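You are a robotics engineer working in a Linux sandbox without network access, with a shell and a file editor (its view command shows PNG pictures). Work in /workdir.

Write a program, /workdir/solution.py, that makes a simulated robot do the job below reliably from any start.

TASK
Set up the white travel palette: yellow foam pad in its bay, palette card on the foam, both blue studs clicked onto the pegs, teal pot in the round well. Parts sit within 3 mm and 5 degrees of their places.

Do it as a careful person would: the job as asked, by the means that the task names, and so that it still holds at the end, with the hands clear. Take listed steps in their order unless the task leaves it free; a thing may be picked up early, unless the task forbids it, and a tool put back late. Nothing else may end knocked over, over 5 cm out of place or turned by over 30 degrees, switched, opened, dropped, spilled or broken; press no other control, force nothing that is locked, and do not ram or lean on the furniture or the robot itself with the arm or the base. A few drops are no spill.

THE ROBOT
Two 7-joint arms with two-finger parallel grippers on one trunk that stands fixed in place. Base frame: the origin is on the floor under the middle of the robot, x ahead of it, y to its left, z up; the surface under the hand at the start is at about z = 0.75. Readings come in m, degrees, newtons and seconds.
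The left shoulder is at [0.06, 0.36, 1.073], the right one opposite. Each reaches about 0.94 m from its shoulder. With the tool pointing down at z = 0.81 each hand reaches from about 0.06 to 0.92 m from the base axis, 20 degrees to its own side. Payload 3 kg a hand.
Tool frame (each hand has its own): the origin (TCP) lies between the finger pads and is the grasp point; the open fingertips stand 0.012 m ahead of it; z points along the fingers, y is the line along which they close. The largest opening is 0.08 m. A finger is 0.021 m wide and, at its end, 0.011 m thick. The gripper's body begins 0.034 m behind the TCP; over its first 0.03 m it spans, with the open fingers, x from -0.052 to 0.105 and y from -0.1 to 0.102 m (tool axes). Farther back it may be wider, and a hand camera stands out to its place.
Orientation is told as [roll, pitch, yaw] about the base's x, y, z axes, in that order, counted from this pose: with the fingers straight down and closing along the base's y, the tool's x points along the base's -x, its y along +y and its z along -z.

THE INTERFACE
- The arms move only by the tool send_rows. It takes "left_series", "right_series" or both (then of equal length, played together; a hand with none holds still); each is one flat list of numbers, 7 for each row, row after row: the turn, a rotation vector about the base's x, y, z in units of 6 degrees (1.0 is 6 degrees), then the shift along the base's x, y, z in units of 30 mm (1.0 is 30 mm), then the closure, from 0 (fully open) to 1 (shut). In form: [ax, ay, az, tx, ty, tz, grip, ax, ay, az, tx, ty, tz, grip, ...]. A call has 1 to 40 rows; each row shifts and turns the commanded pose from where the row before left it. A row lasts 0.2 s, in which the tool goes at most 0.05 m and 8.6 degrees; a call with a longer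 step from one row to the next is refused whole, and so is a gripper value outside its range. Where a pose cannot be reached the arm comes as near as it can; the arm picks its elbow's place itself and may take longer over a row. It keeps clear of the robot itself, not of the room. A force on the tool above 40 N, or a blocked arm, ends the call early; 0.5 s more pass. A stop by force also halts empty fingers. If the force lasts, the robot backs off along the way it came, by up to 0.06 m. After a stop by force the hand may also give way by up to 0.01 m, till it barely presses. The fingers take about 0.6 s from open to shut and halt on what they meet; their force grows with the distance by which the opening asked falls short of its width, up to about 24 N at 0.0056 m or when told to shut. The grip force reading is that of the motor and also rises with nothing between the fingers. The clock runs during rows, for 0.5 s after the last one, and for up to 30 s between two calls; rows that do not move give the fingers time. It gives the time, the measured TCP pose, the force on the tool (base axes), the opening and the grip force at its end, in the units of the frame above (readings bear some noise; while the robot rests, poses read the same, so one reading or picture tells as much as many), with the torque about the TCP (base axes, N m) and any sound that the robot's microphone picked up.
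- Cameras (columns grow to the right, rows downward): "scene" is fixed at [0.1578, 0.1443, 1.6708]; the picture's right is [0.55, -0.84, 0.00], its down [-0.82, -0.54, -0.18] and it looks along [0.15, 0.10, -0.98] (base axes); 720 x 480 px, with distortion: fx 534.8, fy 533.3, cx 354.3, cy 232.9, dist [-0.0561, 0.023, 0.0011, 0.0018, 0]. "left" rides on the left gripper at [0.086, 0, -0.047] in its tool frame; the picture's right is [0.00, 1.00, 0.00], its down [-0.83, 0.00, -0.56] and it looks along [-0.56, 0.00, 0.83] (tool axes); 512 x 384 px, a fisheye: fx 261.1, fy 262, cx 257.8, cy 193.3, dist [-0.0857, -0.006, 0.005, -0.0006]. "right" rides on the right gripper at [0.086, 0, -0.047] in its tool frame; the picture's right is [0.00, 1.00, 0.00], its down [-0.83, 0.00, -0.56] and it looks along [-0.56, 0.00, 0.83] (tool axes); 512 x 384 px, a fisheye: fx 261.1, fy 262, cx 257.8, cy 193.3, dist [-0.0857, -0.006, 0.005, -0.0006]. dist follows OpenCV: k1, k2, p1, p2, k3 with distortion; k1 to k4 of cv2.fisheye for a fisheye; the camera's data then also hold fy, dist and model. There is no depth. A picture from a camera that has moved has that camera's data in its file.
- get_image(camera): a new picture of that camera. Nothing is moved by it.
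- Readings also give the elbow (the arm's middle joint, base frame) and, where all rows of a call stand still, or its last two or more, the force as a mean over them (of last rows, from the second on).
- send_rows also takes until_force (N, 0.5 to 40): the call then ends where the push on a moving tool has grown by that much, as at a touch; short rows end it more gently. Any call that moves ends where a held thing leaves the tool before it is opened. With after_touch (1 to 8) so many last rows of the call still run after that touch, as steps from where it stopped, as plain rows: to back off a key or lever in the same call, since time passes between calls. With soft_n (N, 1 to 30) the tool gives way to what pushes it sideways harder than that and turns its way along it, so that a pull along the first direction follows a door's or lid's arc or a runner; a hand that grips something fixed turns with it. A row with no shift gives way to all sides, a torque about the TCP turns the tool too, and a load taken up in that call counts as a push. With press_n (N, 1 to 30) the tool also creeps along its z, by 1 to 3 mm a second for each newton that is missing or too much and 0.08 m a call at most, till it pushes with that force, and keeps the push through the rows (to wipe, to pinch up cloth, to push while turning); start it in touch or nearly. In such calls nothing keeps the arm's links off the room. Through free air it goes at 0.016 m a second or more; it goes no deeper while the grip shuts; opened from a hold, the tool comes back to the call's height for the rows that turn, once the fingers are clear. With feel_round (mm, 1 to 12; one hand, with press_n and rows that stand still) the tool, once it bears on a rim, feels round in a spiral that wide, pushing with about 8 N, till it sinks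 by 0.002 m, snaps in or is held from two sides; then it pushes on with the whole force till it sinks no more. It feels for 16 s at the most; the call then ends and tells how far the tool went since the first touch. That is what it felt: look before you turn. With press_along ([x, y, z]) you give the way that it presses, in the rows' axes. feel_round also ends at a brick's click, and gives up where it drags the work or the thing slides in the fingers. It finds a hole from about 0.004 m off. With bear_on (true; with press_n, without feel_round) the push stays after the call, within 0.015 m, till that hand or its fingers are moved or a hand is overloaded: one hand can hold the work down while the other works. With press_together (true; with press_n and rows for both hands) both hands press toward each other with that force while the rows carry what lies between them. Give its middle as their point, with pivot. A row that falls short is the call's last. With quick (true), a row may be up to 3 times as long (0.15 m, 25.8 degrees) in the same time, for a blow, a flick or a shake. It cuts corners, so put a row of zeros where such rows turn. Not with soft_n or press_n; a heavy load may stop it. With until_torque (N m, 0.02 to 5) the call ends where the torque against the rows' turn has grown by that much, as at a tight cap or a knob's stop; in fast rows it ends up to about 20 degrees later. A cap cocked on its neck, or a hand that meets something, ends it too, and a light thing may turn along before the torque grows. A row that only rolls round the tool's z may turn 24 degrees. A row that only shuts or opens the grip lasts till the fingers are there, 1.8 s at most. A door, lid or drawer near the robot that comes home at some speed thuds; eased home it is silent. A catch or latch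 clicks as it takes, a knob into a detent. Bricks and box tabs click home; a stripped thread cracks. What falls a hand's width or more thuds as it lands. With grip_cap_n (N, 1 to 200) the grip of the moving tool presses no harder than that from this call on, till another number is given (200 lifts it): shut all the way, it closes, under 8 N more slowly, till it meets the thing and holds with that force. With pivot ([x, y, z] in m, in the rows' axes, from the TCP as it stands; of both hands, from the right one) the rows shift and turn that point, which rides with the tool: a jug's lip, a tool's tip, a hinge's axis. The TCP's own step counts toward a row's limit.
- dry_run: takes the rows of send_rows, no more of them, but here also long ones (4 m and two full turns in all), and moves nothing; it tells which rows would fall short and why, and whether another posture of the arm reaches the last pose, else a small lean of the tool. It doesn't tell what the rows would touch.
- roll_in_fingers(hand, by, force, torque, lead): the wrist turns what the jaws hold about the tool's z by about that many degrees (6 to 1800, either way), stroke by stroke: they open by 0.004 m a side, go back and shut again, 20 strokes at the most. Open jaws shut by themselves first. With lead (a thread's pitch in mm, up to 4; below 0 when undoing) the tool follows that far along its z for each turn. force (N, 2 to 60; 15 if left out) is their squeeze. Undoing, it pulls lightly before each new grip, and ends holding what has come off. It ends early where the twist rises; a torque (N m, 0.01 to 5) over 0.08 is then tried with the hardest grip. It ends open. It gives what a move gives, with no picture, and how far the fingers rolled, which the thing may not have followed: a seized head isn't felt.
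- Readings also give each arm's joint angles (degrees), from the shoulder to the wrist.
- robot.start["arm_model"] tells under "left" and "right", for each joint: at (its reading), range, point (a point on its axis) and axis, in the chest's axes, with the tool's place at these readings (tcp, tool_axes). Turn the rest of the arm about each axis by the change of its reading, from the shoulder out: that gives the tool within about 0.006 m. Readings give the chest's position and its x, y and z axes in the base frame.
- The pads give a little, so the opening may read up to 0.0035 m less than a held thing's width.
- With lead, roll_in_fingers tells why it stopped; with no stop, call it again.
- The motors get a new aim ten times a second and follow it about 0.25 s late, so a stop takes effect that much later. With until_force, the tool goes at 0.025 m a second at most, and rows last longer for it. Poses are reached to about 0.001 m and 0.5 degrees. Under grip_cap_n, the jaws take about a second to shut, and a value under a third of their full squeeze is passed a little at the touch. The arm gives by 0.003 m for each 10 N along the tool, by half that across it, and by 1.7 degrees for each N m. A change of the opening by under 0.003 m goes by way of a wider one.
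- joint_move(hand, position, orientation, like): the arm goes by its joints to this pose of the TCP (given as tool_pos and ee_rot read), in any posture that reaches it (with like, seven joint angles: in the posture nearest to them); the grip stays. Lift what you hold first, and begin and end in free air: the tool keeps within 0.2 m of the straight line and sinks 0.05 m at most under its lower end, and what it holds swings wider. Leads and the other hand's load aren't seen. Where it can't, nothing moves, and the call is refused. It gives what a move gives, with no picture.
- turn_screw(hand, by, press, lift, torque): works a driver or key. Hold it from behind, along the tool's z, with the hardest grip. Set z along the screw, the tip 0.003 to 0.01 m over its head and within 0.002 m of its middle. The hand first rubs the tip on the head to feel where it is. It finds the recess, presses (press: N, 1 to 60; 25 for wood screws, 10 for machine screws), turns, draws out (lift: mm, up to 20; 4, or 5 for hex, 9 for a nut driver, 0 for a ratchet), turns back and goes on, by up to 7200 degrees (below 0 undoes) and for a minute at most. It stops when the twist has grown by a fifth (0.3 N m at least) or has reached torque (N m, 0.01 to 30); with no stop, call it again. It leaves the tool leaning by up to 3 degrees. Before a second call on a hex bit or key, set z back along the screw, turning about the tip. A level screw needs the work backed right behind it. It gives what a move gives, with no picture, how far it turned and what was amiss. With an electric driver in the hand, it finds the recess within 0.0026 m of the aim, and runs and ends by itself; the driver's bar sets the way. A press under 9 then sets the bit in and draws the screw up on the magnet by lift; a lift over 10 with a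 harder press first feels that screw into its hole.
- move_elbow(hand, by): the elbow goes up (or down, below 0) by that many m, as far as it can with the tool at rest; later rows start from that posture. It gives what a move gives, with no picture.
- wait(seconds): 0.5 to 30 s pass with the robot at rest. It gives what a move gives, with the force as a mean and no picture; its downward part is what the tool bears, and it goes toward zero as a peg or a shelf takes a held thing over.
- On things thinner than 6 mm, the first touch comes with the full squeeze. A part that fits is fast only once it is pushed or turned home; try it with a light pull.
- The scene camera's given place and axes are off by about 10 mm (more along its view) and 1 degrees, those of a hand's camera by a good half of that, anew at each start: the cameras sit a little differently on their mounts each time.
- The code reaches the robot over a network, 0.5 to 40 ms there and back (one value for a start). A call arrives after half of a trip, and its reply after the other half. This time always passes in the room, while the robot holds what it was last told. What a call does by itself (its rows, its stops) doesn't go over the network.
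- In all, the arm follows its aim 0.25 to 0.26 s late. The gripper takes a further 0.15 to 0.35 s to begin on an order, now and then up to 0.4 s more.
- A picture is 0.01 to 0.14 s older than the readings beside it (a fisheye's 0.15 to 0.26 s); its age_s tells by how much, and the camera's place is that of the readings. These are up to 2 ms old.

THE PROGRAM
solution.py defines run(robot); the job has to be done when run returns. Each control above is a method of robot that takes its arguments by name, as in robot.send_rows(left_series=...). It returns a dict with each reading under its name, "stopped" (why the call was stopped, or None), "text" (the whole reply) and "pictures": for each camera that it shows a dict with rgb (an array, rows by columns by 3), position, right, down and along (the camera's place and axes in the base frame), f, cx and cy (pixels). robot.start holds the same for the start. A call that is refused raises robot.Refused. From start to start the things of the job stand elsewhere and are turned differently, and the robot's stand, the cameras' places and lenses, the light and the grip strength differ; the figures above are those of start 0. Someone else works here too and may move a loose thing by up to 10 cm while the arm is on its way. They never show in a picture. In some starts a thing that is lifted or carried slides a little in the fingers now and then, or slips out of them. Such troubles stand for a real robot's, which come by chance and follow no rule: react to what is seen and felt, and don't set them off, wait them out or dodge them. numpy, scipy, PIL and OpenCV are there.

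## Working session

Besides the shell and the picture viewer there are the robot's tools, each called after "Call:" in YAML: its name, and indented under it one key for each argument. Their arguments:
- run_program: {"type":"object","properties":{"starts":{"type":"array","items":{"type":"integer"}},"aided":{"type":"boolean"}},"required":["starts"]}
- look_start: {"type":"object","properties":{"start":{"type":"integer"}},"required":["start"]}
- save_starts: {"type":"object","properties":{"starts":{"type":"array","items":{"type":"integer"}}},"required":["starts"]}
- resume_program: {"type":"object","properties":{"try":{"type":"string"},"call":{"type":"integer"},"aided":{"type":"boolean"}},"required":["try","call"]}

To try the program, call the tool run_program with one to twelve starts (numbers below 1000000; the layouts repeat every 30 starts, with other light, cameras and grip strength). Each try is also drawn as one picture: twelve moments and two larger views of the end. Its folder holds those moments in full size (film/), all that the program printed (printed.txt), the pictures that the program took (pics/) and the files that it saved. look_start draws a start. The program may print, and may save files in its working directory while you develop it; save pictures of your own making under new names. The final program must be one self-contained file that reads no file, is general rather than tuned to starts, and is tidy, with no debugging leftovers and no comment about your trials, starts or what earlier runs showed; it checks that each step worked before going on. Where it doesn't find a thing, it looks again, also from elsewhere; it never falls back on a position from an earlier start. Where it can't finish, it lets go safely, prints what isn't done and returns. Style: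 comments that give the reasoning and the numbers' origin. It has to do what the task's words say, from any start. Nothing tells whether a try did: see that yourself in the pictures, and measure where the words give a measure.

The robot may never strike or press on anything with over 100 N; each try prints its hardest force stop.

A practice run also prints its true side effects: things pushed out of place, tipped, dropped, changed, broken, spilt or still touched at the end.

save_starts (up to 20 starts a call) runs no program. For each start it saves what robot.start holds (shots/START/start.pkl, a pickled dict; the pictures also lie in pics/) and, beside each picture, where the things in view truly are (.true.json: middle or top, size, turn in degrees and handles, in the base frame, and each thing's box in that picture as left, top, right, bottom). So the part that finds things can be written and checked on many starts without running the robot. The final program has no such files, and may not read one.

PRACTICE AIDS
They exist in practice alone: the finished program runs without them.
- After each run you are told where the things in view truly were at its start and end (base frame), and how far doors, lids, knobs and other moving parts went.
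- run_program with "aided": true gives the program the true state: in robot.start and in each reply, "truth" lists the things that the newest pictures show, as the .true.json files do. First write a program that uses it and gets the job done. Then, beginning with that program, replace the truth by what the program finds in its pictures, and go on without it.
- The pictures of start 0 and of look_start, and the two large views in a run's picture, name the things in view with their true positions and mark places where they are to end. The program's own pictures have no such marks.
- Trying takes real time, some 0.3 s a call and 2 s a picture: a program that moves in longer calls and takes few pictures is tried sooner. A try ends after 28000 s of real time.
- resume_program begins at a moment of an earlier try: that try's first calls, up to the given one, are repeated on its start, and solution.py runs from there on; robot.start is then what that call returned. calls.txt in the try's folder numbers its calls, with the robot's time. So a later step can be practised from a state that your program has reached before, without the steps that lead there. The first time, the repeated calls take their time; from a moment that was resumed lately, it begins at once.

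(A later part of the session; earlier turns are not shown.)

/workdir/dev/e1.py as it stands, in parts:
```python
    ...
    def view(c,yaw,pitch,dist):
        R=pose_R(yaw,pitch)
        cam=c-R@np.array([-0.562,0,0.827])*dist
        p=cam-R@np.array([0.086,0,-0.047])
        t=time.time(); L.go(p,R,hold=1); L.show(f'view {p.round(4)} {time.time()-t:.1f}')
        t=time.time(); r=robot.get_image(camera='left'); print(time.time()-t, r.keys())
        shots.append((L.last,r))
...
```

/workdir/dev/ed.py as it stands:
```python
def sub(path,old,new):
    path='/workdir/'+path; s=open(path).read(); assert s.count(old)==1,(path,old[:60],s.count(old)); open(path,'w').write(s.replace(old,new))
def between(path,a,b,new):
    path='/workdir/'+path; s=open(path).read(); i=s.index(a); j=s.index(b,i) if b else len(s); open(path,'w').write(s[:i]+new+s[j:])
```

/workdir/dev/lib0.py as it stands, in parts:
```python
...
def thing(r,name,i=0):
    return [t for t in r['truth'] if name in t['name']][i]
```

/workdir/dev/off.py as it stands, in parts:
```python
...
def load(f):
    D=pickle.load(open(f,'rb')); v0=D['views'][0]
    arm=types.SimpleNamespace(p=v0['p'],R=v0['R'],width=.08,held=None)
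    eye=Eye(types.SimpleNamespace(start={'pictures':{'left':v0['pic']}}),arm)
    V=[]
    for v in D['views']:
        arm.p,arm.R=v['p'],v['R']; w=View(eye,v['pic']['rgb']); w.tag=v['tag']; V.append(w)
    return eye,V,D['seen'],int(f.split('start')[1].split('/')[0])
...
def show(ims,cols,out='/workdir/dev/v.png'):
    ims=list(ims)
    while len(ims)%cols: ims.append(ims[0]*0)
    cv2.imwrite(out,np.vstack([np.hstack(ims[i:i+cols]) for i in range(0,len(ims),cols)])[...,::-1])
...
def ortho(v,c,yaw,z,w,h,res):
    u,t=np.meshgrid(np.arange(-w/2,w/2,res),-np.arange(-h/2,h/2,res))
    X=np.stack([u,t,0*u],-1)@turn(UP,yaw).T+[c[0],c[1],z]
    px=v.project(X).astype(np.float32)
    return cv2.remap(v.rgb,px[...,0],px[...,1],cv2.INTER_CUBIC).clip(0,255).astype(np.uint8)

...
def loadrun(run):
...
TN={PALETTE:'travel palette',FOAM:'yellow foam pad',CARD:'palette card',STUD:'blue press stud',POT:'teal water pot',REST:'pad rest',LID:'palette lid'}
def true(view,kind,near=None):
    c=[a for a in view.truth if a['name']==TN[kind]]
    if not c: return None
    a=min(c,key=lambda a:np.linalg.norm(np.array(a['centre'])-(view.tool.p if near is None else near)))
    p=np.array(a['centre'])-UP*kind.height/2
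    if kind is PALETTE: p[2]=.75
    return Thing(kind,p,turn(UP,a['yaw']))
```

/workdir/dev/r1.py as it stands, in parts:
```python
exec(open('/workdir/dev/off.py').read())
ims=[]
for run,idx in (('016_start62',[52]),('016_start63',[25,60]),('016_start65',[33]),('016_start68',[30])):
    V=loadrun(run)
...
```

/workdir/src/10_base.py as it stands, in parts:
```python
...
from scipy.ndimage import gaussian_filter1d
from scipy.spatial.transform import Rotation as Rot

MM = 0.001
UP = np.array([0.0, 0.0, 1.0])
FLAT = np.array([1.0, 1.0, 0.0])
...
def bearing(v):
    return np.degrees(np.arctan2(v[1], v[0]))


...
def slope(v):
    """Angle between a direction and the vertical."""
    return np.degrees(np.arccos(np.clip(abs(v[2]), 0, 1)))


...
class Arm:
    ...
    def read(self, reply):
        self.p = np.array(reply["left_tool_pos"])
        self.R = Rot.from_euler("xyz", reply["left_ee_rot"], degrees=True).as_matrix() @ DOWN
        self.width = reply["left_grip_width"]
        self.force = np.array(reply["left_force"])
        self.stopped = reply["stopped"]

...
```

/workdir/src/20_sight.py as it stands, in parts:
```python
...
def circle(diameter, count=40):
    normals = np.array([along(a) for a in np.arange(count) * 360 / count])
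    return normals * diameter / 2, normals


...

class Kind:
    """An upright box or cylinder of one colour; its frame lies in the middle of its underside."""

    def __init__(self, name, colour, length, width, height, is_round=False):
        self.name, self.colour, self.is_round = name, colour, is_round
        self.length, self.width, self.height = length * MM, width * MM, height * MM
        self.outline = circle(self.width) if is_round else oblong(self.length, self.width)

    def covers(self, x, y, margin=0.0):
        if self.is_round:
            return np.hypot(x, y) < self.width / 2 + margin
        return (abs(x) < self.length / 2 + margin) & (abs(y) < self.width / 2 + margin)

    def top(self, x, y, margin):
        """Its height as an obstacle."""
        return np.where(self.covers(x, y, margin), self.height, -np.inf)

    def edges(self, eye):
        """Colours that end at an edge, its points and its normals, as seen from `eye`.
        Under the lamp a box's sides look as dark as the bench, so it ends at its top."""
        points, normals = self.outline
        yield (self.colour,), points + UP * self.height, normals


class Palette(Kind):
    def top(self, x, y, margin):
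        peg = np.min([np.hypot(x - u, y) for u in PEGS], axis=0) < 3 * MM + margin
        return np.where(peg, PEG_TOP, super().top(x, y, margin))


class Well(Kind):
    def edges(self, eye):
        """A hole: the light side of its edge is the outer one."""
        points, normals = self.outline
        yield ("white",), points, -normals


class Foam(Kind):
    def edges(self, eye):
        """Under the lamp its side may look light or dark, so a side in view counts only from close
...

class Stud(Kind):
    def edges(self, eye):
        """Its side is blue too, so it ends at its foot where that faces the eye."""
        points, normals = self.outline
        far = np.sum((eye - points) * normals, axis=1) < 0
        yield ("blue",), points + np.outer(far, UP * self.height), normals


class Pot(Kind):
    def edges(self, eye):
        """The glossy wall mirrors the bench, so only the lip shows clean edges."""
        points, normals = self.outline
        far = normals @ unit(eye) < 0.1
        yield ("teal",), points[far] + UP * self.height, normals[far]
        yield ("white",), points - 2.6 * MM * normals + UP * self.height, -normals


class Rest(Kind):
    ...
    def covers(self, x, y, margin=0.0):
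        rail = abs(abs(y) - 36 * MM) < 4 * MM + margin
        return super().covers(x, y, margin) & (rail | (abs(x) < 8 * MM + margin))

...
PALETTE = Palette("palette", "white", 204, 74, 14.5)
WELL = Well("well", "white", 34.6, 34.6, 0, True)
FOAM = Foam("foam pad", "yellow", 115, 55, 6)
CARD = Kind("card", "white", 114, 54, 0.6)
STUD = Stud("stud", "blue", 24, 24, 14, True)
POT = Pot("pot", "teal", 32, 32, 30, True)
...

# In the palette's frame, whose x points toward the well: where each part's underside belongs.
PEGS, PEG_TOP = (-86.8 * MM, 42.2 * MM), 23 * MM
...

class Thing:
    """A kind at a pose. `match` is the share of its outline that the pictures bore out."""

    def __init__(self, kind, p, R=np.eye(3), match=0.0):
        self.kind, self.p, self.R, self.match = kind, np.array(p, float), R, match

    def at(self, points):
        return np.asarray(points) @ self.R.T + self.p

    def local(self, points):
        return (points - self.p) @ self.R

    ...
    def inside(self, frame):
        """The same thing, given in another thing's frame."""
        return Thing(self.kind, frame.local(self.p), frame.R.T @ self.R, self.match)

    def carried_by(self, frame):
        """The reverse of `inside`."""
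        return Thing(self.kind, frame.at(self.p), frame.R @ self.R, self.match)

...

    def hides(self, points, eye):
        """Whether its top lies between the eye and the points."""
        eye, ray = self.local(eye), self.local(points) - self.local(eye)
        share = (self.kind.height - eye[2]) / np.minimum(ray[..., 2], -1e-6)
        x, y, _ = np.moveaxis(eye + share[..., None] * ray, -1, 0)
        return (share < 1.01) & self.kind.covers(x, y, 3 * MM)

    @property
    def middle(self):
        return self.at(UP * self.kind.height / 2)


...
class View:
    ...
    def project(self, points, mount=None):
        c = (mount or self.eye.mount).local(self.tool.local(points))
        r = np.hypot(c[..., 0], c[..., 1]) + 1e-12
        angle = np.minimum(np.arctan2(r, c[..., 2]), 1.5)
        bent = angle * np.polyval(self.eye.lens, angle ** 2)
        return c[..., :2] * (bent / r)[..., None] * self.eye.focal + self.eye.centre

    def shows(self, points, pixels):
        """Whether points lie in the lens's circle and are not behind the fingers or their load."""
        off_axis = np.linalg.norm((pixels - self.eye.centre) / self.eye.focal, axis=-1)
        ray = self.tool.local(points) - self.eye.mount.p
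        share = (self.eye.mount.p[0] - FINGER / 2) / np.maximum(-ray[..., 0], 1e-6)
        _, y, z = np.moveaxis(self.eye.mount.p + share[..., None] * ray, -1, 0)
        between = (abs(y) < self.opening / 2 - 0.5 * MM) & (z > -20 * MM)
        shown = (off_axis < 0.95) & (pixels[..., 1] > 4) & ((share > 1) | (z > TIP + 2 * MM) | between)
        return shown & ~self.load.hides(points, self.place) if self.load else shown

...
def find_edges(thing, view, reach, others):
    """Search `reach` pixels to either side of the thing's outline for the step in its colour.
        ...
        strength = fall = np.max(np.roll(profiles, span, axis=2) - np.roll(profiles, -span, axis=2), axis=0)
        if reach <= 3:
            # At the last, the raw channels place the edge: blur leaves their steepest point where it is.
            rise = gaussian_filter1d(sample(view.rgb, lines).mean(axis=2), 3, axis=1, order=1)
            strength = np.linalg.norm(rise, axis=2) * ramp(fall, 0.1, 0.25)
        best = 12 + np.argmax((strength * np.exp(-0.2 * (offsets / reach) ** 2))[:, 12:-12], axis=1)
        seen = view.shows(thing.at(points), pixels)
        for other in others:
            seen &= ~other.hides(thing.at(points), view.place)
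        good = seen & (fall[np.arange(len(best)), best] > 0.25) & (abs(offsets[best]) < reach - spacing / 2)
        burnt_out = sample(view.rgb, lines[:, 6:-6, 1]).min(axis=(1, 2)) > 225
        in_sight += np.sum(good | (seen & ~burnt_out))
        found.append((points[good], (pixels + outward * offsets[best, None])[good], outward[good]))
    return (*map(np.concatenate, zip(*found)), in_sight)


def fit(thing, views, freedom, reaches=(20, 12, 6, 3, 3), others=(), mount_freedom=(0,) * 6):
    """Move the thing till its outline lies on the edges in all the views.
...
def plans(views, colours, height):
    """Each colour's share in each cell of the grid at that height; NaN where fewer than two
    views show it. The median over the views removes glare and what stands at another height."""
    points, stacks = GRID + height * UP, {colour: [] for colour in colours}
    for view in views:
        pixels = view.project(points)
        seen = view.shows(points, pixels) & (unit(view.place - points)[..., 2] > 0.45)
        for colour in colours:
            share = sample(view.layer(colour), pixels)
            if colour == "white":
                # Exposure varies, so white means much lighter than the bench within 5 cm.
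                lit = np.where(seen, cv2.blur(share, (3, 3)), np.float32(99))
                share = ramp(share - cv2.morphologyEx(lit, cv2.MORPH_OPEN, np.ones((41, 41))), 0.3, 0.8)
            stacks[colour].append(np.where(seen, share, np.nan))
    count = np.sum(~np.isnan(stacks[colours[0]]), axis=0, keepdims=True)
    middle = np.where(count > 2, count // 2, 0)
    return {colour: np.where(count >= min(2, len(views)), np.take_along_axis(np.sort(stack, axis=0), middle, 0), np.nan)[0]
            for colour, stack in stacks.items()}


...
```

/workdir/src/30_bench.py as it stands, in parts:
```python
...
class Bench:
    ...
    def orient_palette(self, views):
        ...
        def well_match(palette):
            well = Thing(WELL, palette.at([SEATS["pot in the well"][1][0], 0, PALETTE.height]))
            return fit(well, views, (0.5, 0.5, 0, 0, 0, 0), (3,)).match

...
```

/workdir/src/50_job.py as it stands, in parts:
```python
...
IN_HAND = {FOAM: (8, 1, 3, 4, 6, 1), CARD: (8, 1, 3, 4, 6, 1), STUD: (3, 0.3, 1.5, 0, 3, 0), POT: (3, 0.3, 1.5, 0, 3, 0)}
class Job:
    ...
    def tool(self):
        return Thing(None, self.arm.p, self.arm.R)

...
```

View /workdir/dev/v.png

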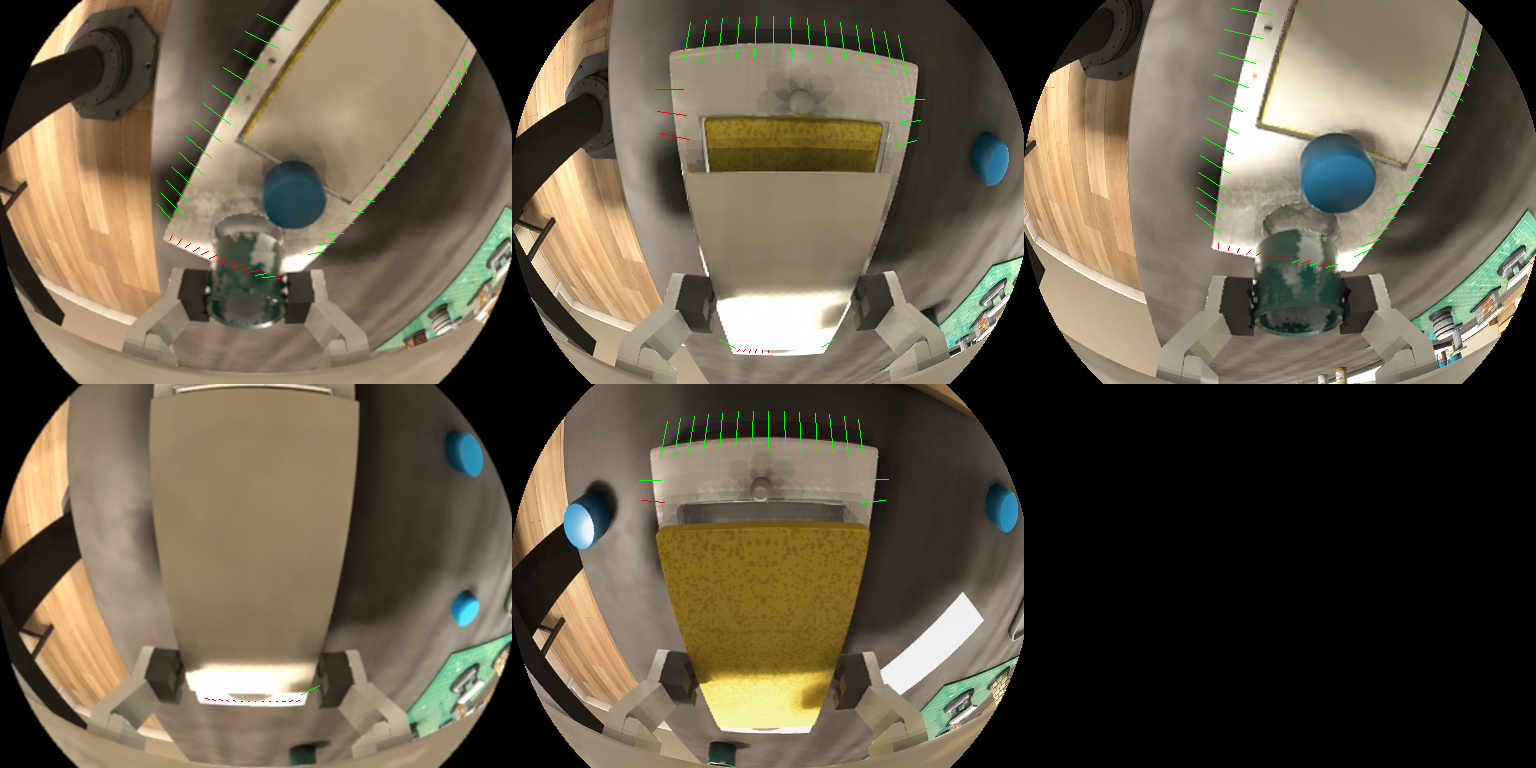

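```bash
cd /workdir && cat > dev/r2.py <<'E'
exec(open('/workdir/dev/off.py').read())
ims=[]
V=loadrun('016_start65')
for i in (49,50,71,72,77,78):
    v=V[i]; t=true(v,STUD); t.R=v.load.R
    print(i,(t.inside(v.tool).p*1000).round(1),(v.load.inside(v.tool).p*1000).round(1))
    load,v.load=v.load,None
    im=cv2.resize(v.rgb.astype(np.uint8),None,fx=4,fy=4,interpolation=cv2.INTER_CUBIC)
    pts,px,out,n=find_edges(t,v,3,())
    for _,p,_ in t.kind.edges(t.local(v.place)):
        for u in v.project(t.at(p)): cv2.circle(im,tuple(int(round(a)) for a in (u+.5)*4-.5),2,(255,0,0),-1)
    for u in px: cv2.circle(im,tuple(int(round(a)) for a in (u+.5)*4-.5),2,(255,255,0),-1)
    c=((v.project(t.middle)+.5)*4); ims.append(cv2.getRectSubPix(im,(420,400),tuple(map(float,c))))
show(ims,3)
E
python3 dev/r2.py
```

```text
49 [-0.7  0.1 14.1] [-0.3  0.  14.2]
50 [-1.1 -0.2 14.4] [-0.3  0.  14.2]
71 [ 0.2  0.3 13.6] [-0.4 -0.  13.6]
72 [ 0.5  0.1 13.9] [-1.3 -0.2 14.4]
77 [ 0.1  0.2 13.9] [-2.5 -0.4 15.3]
78 [ 0.3  0.4 13.9] [-2.5 -0.4 15.3]
```

View /workdir/dev/v.png

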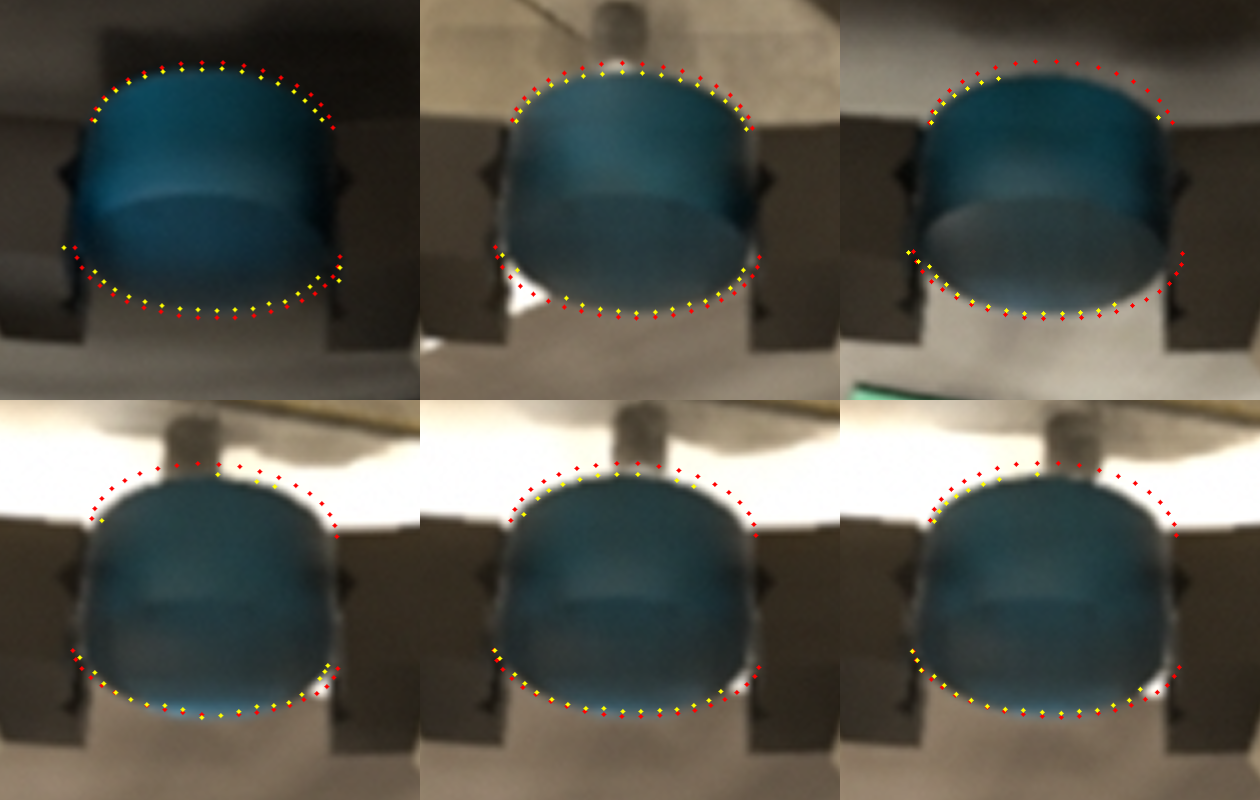

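```bash
cd /workdir && cat > dev/slides.py <<'E'
exec(open('/workdir/dev/off.py').read())
for run in sys.argv[1:]:
    D=pickle.load(open(f'/workdir/runs/{run}/data.pkl','rb'))['views']; K={k.name:k for k in (FOAM,CARD,STUD,POT)}
    out=[]
    for i,v in enumerate(D):
        h=v.get('held')
        if not h or v['tag']=='views': continue
        c=[a for a in v['truth'] if a['name']==TN[K[h[0]]]]
        if not c: continue
        a=min(c,key=lambda a:np.linalg.norm(np.array(a['centre'])-v['p']))
        t=(np.array(a['centre'])-v['p'])@v['R']; e=h[1]+h[2]@(UP*K[h[0]].height/2)
        d=(t-e)*1000
        if np.linalg.norm(d)>1.4: out.append(f"{i}{v['tag'][0]}:{h[0][:4]}{d.round(1)}t{a['tilt']}")
    print(run,' '.join(out))
E
python3 dev/slides.py $(ls runs | grep -E '^01[56]')
cat > dev/r3.py <<'E'
exec(open('/workdir/dev/off.py').read())
# size of stud silhouette vs truth in hand and in close views
for run in sorted(r for r in __import__('os').listdir('/workdir/runs') if r[:3]=='016'):
    V=loadrun(run); o=[]
    for i,v in enumerate(V):
        t=true(v,STUD)
        if t is None: continue
        d=np.linalg.norm(t.middle-v.place)
        held=v.load is not None and v.load.kind is STUD
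        if d>.2 or (held and v.tag=='views'): continue
        v.load=None
        t2=fit(t,[v],(2,2,0,0,0,0),(6,3,3))
        pts,px,out,n=find_edges(t2,v,3,())
        if len(pts)<25: continue
        miss=np.sum((v.project(t2.at(pts))-px)*out,axis=1)
        o.append((d,np.median(miss),held))
    o=np.array(o)
    for name,m in (('held',o[:,2]==1),('free<.13',(o[:,2]==0)&(o[:,0]<.13)),('free',(o[:,2]==0)&(o[:,0]>=.13))):
        if m.any(): print(run,name,m.sum(),'dist',o[m,0].mean().round(3),'px',o[m,1].mean().round(2),'+-',o[m,1].std().round(2),'mm',(o[m,1]*o[m,0]/.262).mean().round(2))
E
python3 dev/r3.py
```

```text
015_start20 
015_start36 
015_start39 
015_start44 
016_start60 50h:card[-1.  -0.1  1.1]t0 59h:stud[0.5 0.5 2.3]t0 111p:pot[-1.5 -0.6 -2.4]t7 120p:pot[ 0.   0.8 -1.4]t2
016_start61 
016_start62 25h:card[0.1 0.9 2.2]t0 43h:stud[ 2.2  0.9 -0.8]t2 52h:pot[1.3 0.  0.9]t1 60h:pot[1.6 0.6 0.3]t1
016_start63 
016_start65 37h:card[-1.2  0.4  8.5]t12 41h:card[4.2 0.5 8.2]t11 72h:stud[ 1.8  0.5 -0.5]t3 76h:stud[ 2.9  1.1 -1.8]t2 77h:stud[ 2.6  0.7 -1.4]t2 78h:stud[ 2.8  1.  -1.4]t2
016_start68 
016_start60 held 3 dist 0.102 px 1.5 +- 0.0 mm 0.58
016_start60 free<.13 8 dist 0.12 px 1.09 +- 0.22 mm 0.5
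016_start60 free 49 dist 0.167 px 0.99 +- 0.17 mm 0.63
016_start61 free 1 dist 0.187 px 1.0 +- 0.0 mm 0.71
016_start62 held 4 dist 0.107 px 1.44 +- 0.11 mm 0.59
016_start62 free<.13 5 dist 0.112 px 1.23 +- 0.37 mm 0.53
016_start62 free 19 dist 0.166 px 0.88 +- 0.19 mm 0.56
016_start63 held 4 dist 0.096 px 1.47 +- 0.18 mm 0.54
016_start63 free<.13 6 dist 0.095 px 1.56 +- 0.2 mm 0.57
016_start63 free 34 dist 0.163 px 0.88 +- 0.19 mm 0.54
016_start65 held 7 dist 0.099 px 1.64 +- 0.14 mm 0.62
016_start65 free<.13 4 dist 0.108 px 1.38 +- 0.28 mm 0.56
016_start65 free 31 dist 0.163 px 0.95 +- 0.21 mm 0.59
016_start68 free<.13 1 dist 0.125 px 1.25 +- 0.0 mm 0.6
016_start68 free 11 dist 0.182 px 0.77 +- 0.17 mm 0.54
```

```bash
cd /workdir && cat > dev/r4.py <<'E'
exec(open('/workdir/dev/off.py').read())
ims=[]
for run,idx in (('016_start68',[39,40,41]),('016_start60',None),('016_start62',None),('016_start63',None),('016_start65',None),('015_start36',None)):
    V=loadrun(run); idx=idx or [len(V)-3,len(V)-2,len(V)-1]
    for i in idx:
        v=V[i]; pal=true(v,PALETTE); yaw=bearing(pal.R[:,0])
        o=ortho(v,pal.p,yaw,.7645,.23,.1,.001)
        r,g,b=np.log(cv2.GaussianBlur(o.astype(np.float32),(0,0),.8)+8).transpose(2,0,1)
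        cream=(g-b-v.eye.cast[1]); 
        c=np.uint8(np.clip((cream+.1)/.35,0,1)*255); c=np.dstack([c,c,c]); c[o[...,1]>245]=(120,0,0)
        ims+= [o,c]
show(ims,6)
E
python3 dev/r4.py
```

```text
(no output)
```

View /workdir/dev/v.png

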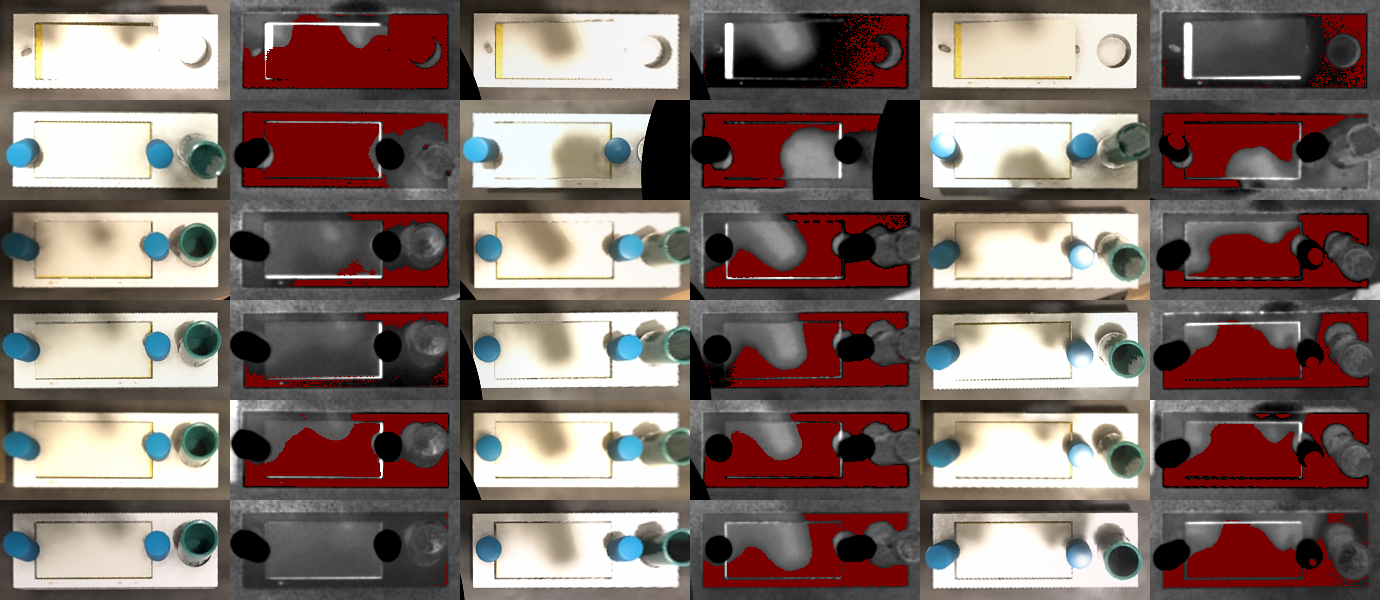

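```bash
cd /workdir && cp -r src dev/src_016 && cat > /tmp/e.py <<'E'
exec(open('/workdir/dev/ed.py').read())
f='src/20_sight.py'
sub('src/10_base.py',"from scipy.spatial","from scipy.optimize import linprog\nfrom scipy.spatial")
between(f,"class Palette(Kind):","class Well(Kind):",'''class Palette(Kind):
    def top(self, x, y, margin):
        top = super().top(x, y, margin)
        top = np.where(BAY.covers(x - BAY_X, y, -margin), BAY_FLOOR, top)
        top = np.where(WELL.covers(x - WELL_X, y, -margin), WELL_FLOOR, top)
        return np.where(np.min([np.hypot(x - u, y) for u in PEG_X], axis=0) < 3 * MM + margin, PEG_TOP, top)

    def hides(self, eye, points):
        """For the card alone: white on white has no edge, whether it lies before or behind the
        palette. Over the foam in the bay it has one."""
        x, y, _ = crossing(eye, points, self.height)
        return self.covers(x, y, 2 * MM) & ~BAY.covers(x - BAY_X, y, -MM)


''')
sub(f,'''    def edges(self, eye):
        """Colours that end''','''    def hides(self, eye, points):
        """Whether it lies between the eye and the points."""
        hidden = False
        for height in np.linspace(self.height, 0, 4 if self.is_round else 1):
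            x, y, share = crossing(eye, points, height)
            hidden = hidden | ((share < 1.01) & self.covers(x, y, 3 * MM))
        return hidden

    def edges(self, eye):
        """Colours that end''')
sub(f,'''class Kind:
''','''def crossing(eye, points, height):
    """Where the rays from the eye to the points reach that height: x, y and the share of the way."""
    share = (height - eye[2]) / np.minimum(points[..., 2] - eye[2], -1e-6)
    return (*(eye[k] + share * (points[..., k] - eye[k]) for k in (0, 1)), share)


class Kind:
''')
between(f,"    def hides(self, points, eye):","    @property\n    def middle",'''    def hides(self, eye, points):
        return self.kind.hides(self.local(eye), self.local(points))

''')
sub(f,"self.load.hides(points, self.place)","self.load.hides(self.place, points)")
sub(f,"other.hides(thing.at(points), view.place)","other.hides(view.place, thing.at(points))")
between(f,"class Stud(Kind):","class Pot(Kind):",'''class Stud(Kind):
    def edges(self, eye):
        """It is blue all over, so a rim is an edge where just one of its two faces is in view.
        The rims are rounded, which takes 0.55 mm off the outline."""
        points, normals = self.outline
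        wall = np.sum((eye - points) * normals, axis=1) > 0
        for side in (-1, 1):
            rim = points - 0.55 * MM * normals + UP * (self.height / 2 + side * (self.height / 2 - 0.3 * MM))
            edge = wall != (side * (eye[2] - rim[:, 2]) > 0)
            yield ("blue",), rim[edge], normals[edge] + side * UP


''')
sub(f,'''WELL = Well(''','''BAY = Kind("bay", "white", 118, 57.4, 0)
WELL = Well(''')
between(f,"# In the palette's frame, whose x","class Thing:",'''# In the palette's frame, whose x points toward the well; SEATS tells where each part's underside belongs.
BAY_X, WELL_X, PEG_X = -22.3 * MM, 78.7 * MM, (-86.8 * MM, 42.2 * MM)
BAY_FLOOR, WELL_FLOOR, PEG_TOP = 8 * MM, 6 * MM, 23 * MM
SEATS = {
    "foam pad in its bay": (FOAM, (BAY_X, 0, BAY_FLOOR)),
    "card on the foam": (CARD, (BAY_X, 0, BAY_FLOOR + FOAM.height)),
    "stud on the outer peg": (STUD, (PEG_X[0], 0, 15 * MM)),
    "stud on the inner peg": (STUD, (PEG_X[1], 0, 15 * MM)),
    "pot in the well": (POT, (WELL_X, 0, WELL_FLOOR)),
}


''')
sub(f,"np.ones((41, 41))), 0.3, 0.8)","np.ones((49, 49))), 0.3, 0.8)")
sub(f,"much lighter than the bench within 5 cm","much lighter than the bench within 6 cm")
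sub('src/30_bench.py','''[SEATS["pot in the well"][1][0], 0, PALETTE.height]''','[WELL_X, 0, PALETTE.height]')
E
python3 /tmp/e.py && cat > dev/r5.py <<'E'
exec(open('/workdir/dev/off.py').read())
import os
# round parts: close-up fits with tilt freedom, and in-hand fits
for run in sorted(r for r in os.listdir('/workdir/runs') if r[:3]=='016'):
    V=loadrun(run); o=[]
    for i,v in enumerate(V):
        if v.tag=='pick' and v.load is None and V[i-1].tag=='views':
            for kind in (STUD,POT):
                t=true(v,kind)
                if t is None or np.linalg.norm((t.p-v.tool.p)*FLAT)>.012: continue
                tl=min((a for a in v.truth if a['name']==TN[kind]),key=lambda a:np.linalg.norm(np.array(a['centre'])-t.p))['tilt']
                g=Thing(kind,t.p*FLAT+[.002,-.001,.75])
                f=fit(g,V[i-3:i],(8,8,8,15,15,0))
                a=fit(f,[v],(4,4,0,0,0,0),(10,6,3,3))
                o.append(f"{kind.name[0]}{((f.middle-t.middle)*1000).round(1)} t{slope(f.R[:,2]):.0f}/{tl} m{f.match:.2f} pre{np.linalg.norm(a.p-f.p)*1000:.1f}")
    print(run,' | '.join(o))
for run in sorted(r for r in os.listdir('/workdir/runs') if r[:3]=='016'):
    V=loadrun(run); o=[]
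    for i,v in enumerate(V):
        if v.load is not None and v.load.kind.is_round and v.tag!='views':
            if v.tag=='pick': prior=v.load.inside(v.tool)
            p=prior.carried_by(v.tool); v.load=None; t=true(v,p.kind)
            f=fit(p,[v],IN_HAND[p.kind])
            o.append(f"{p.kind.name[0]}{((f.middle-p.middle)@v.tool.R*1000).round(1)[[0,2]]}{((t.middle-p.middle)@v.tool.R*1000).round(1)[[0,2]]}t{slope(f.inside(p).R[:,2]):.0f} m{f.match:.2f}")
    print(run,' | '.join(o))
E
python3 dev/r5.py | sed -E 's/ +/ /g; s/\[ /[/g'
```

```text
016_start60 s[-0.1 -0.2 -1.8] t1/0 m0.92 pre1.7 | s[0.4 -0.3 -0.9] t1/0 m0.96 pre1.2 | p[0.8 0.1 -0.1] t7/6 m0.92 pre1.1 | p[0.7 0.1 0.4] t6/6 m0.89 pre0.3 | p[0.3 -0.1 0.2] t6/6 m0.84 pre0.8 | p[0.3 -0.2 0. ] t6/6 m0.81 pre0.6 | p[-0.2 -0.2 -0.3] t1/0 m0.80 pre0.4
016_start61 
016_start62 s[-0.2 -0. 0.7] t1/0 m0.96 pre0.5 | s[0. 0.1 0.8] t2/0 m0.93 pre0.2 | p[0.3 0.2 0.9] t3/0 m0.82 pre0.4
016_start63 s[-0.1 0.5 0.2] t3/0 m0.93 pre0.2 | s[-0.7 0.1 -0.5] t2/0 m0.88 pre1.3 | p[-0.3 -0.3 0.1] t0/0 m0.87 pre1.0
016_start65 s[0.3 0.6 0.1] t3/0 m0.92 pre0.5 | s[-0.3 -0.2 -0.8] t1/0 m0.97 pre0.7 | p[-0. 0.2 -0.4] t2/0 m0.89 pre1.0 | p[-0.3 0.1 -0.1] t1/0 m0.86 pre0.7
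016_start68 
016_start60 s[-0. -0.2][0.3 -0.5]t2 m0.88 | s[-0. 2.][0.5 2.3]t1 m0.97 | s[0. -0.2][0.1 -0.8]t1 m0.90 | s[-0.1 -0.3][0.2 -0.2]t1 m0.40 | p[-1. -2.8][-1.5 -2.4]t7 m0.53 | p[-1.2 -2.7][-1. -1.9]t2 m0.23 | p[-0.6 -1.9][0. -1.4]t3 m0.39 | p[-0.6 -1.9][-0.5 -0.1]t2 m0.45
016_start61 
016_start62 s[-0.1 -0.7][-0.3 -0.4]t3 m0.93 | s[-0.2 -0.8][0.4 0.3]t1 m0.78 | s[-1.2 0.3][-0.7 0.6]t1 m0.85 | s[-1.2 0.1][0.1 0.1]t1 m0.93 | p[-1.3 -0.2][0.6 0.8]t0 m0.61 | p[-1. -0.6][-0.1 0.7]t0 m0.39 | p[-1.8 0.3][0.2 0.1]t2 m0.61
016_start63 s[-0. -0.2][-0.2 -0.1]t1 m0.97 | s[-0.1 -0.2][-0.5 0.5]t2 m0.75 | s[-0.1 -0.3][0. 0.4]t0 m0.97 | s[-0.2 -0.2][-0.7 -0.2]t1 m0.90 | p[-0.4 -0.8][0.1 0.2]t0 m0.57 | p[-0.3 -0.9][-0.3 0.1]t0 m0.45 | p[-0.3 -0.8][0. -0.3]t0 m0.70 | p[-0.2 -0.8][0.5 0.2]t0 m0.69
016_start65 s[0.2 -0.3][-0.4 -0.1]t1 m0.88 | s[-0.1 -0.3][-0.8 0.2]t1 m0.78 | s[-0.8 0.6][0.6 0. ]t1 m0.85 | s[-1.1 0.9][0.5 0.3]t0 m0.90 | s[-1. 0.9][0.5 -0.1]t1 m0.82 | s[-1. 0.9][0.3 0.3]t1 m0.93 | s[-1. 0.9][0.4 0.3]t1 m0.90 | p[-1. -0.3][-0.2 0. ]t0 m0.69 | p[-1. -0.1][0.2 0.4]t0 m0.64 | p[-1.1 0.1][0.2 -0.5]t2 m0.39
016_start68 
```

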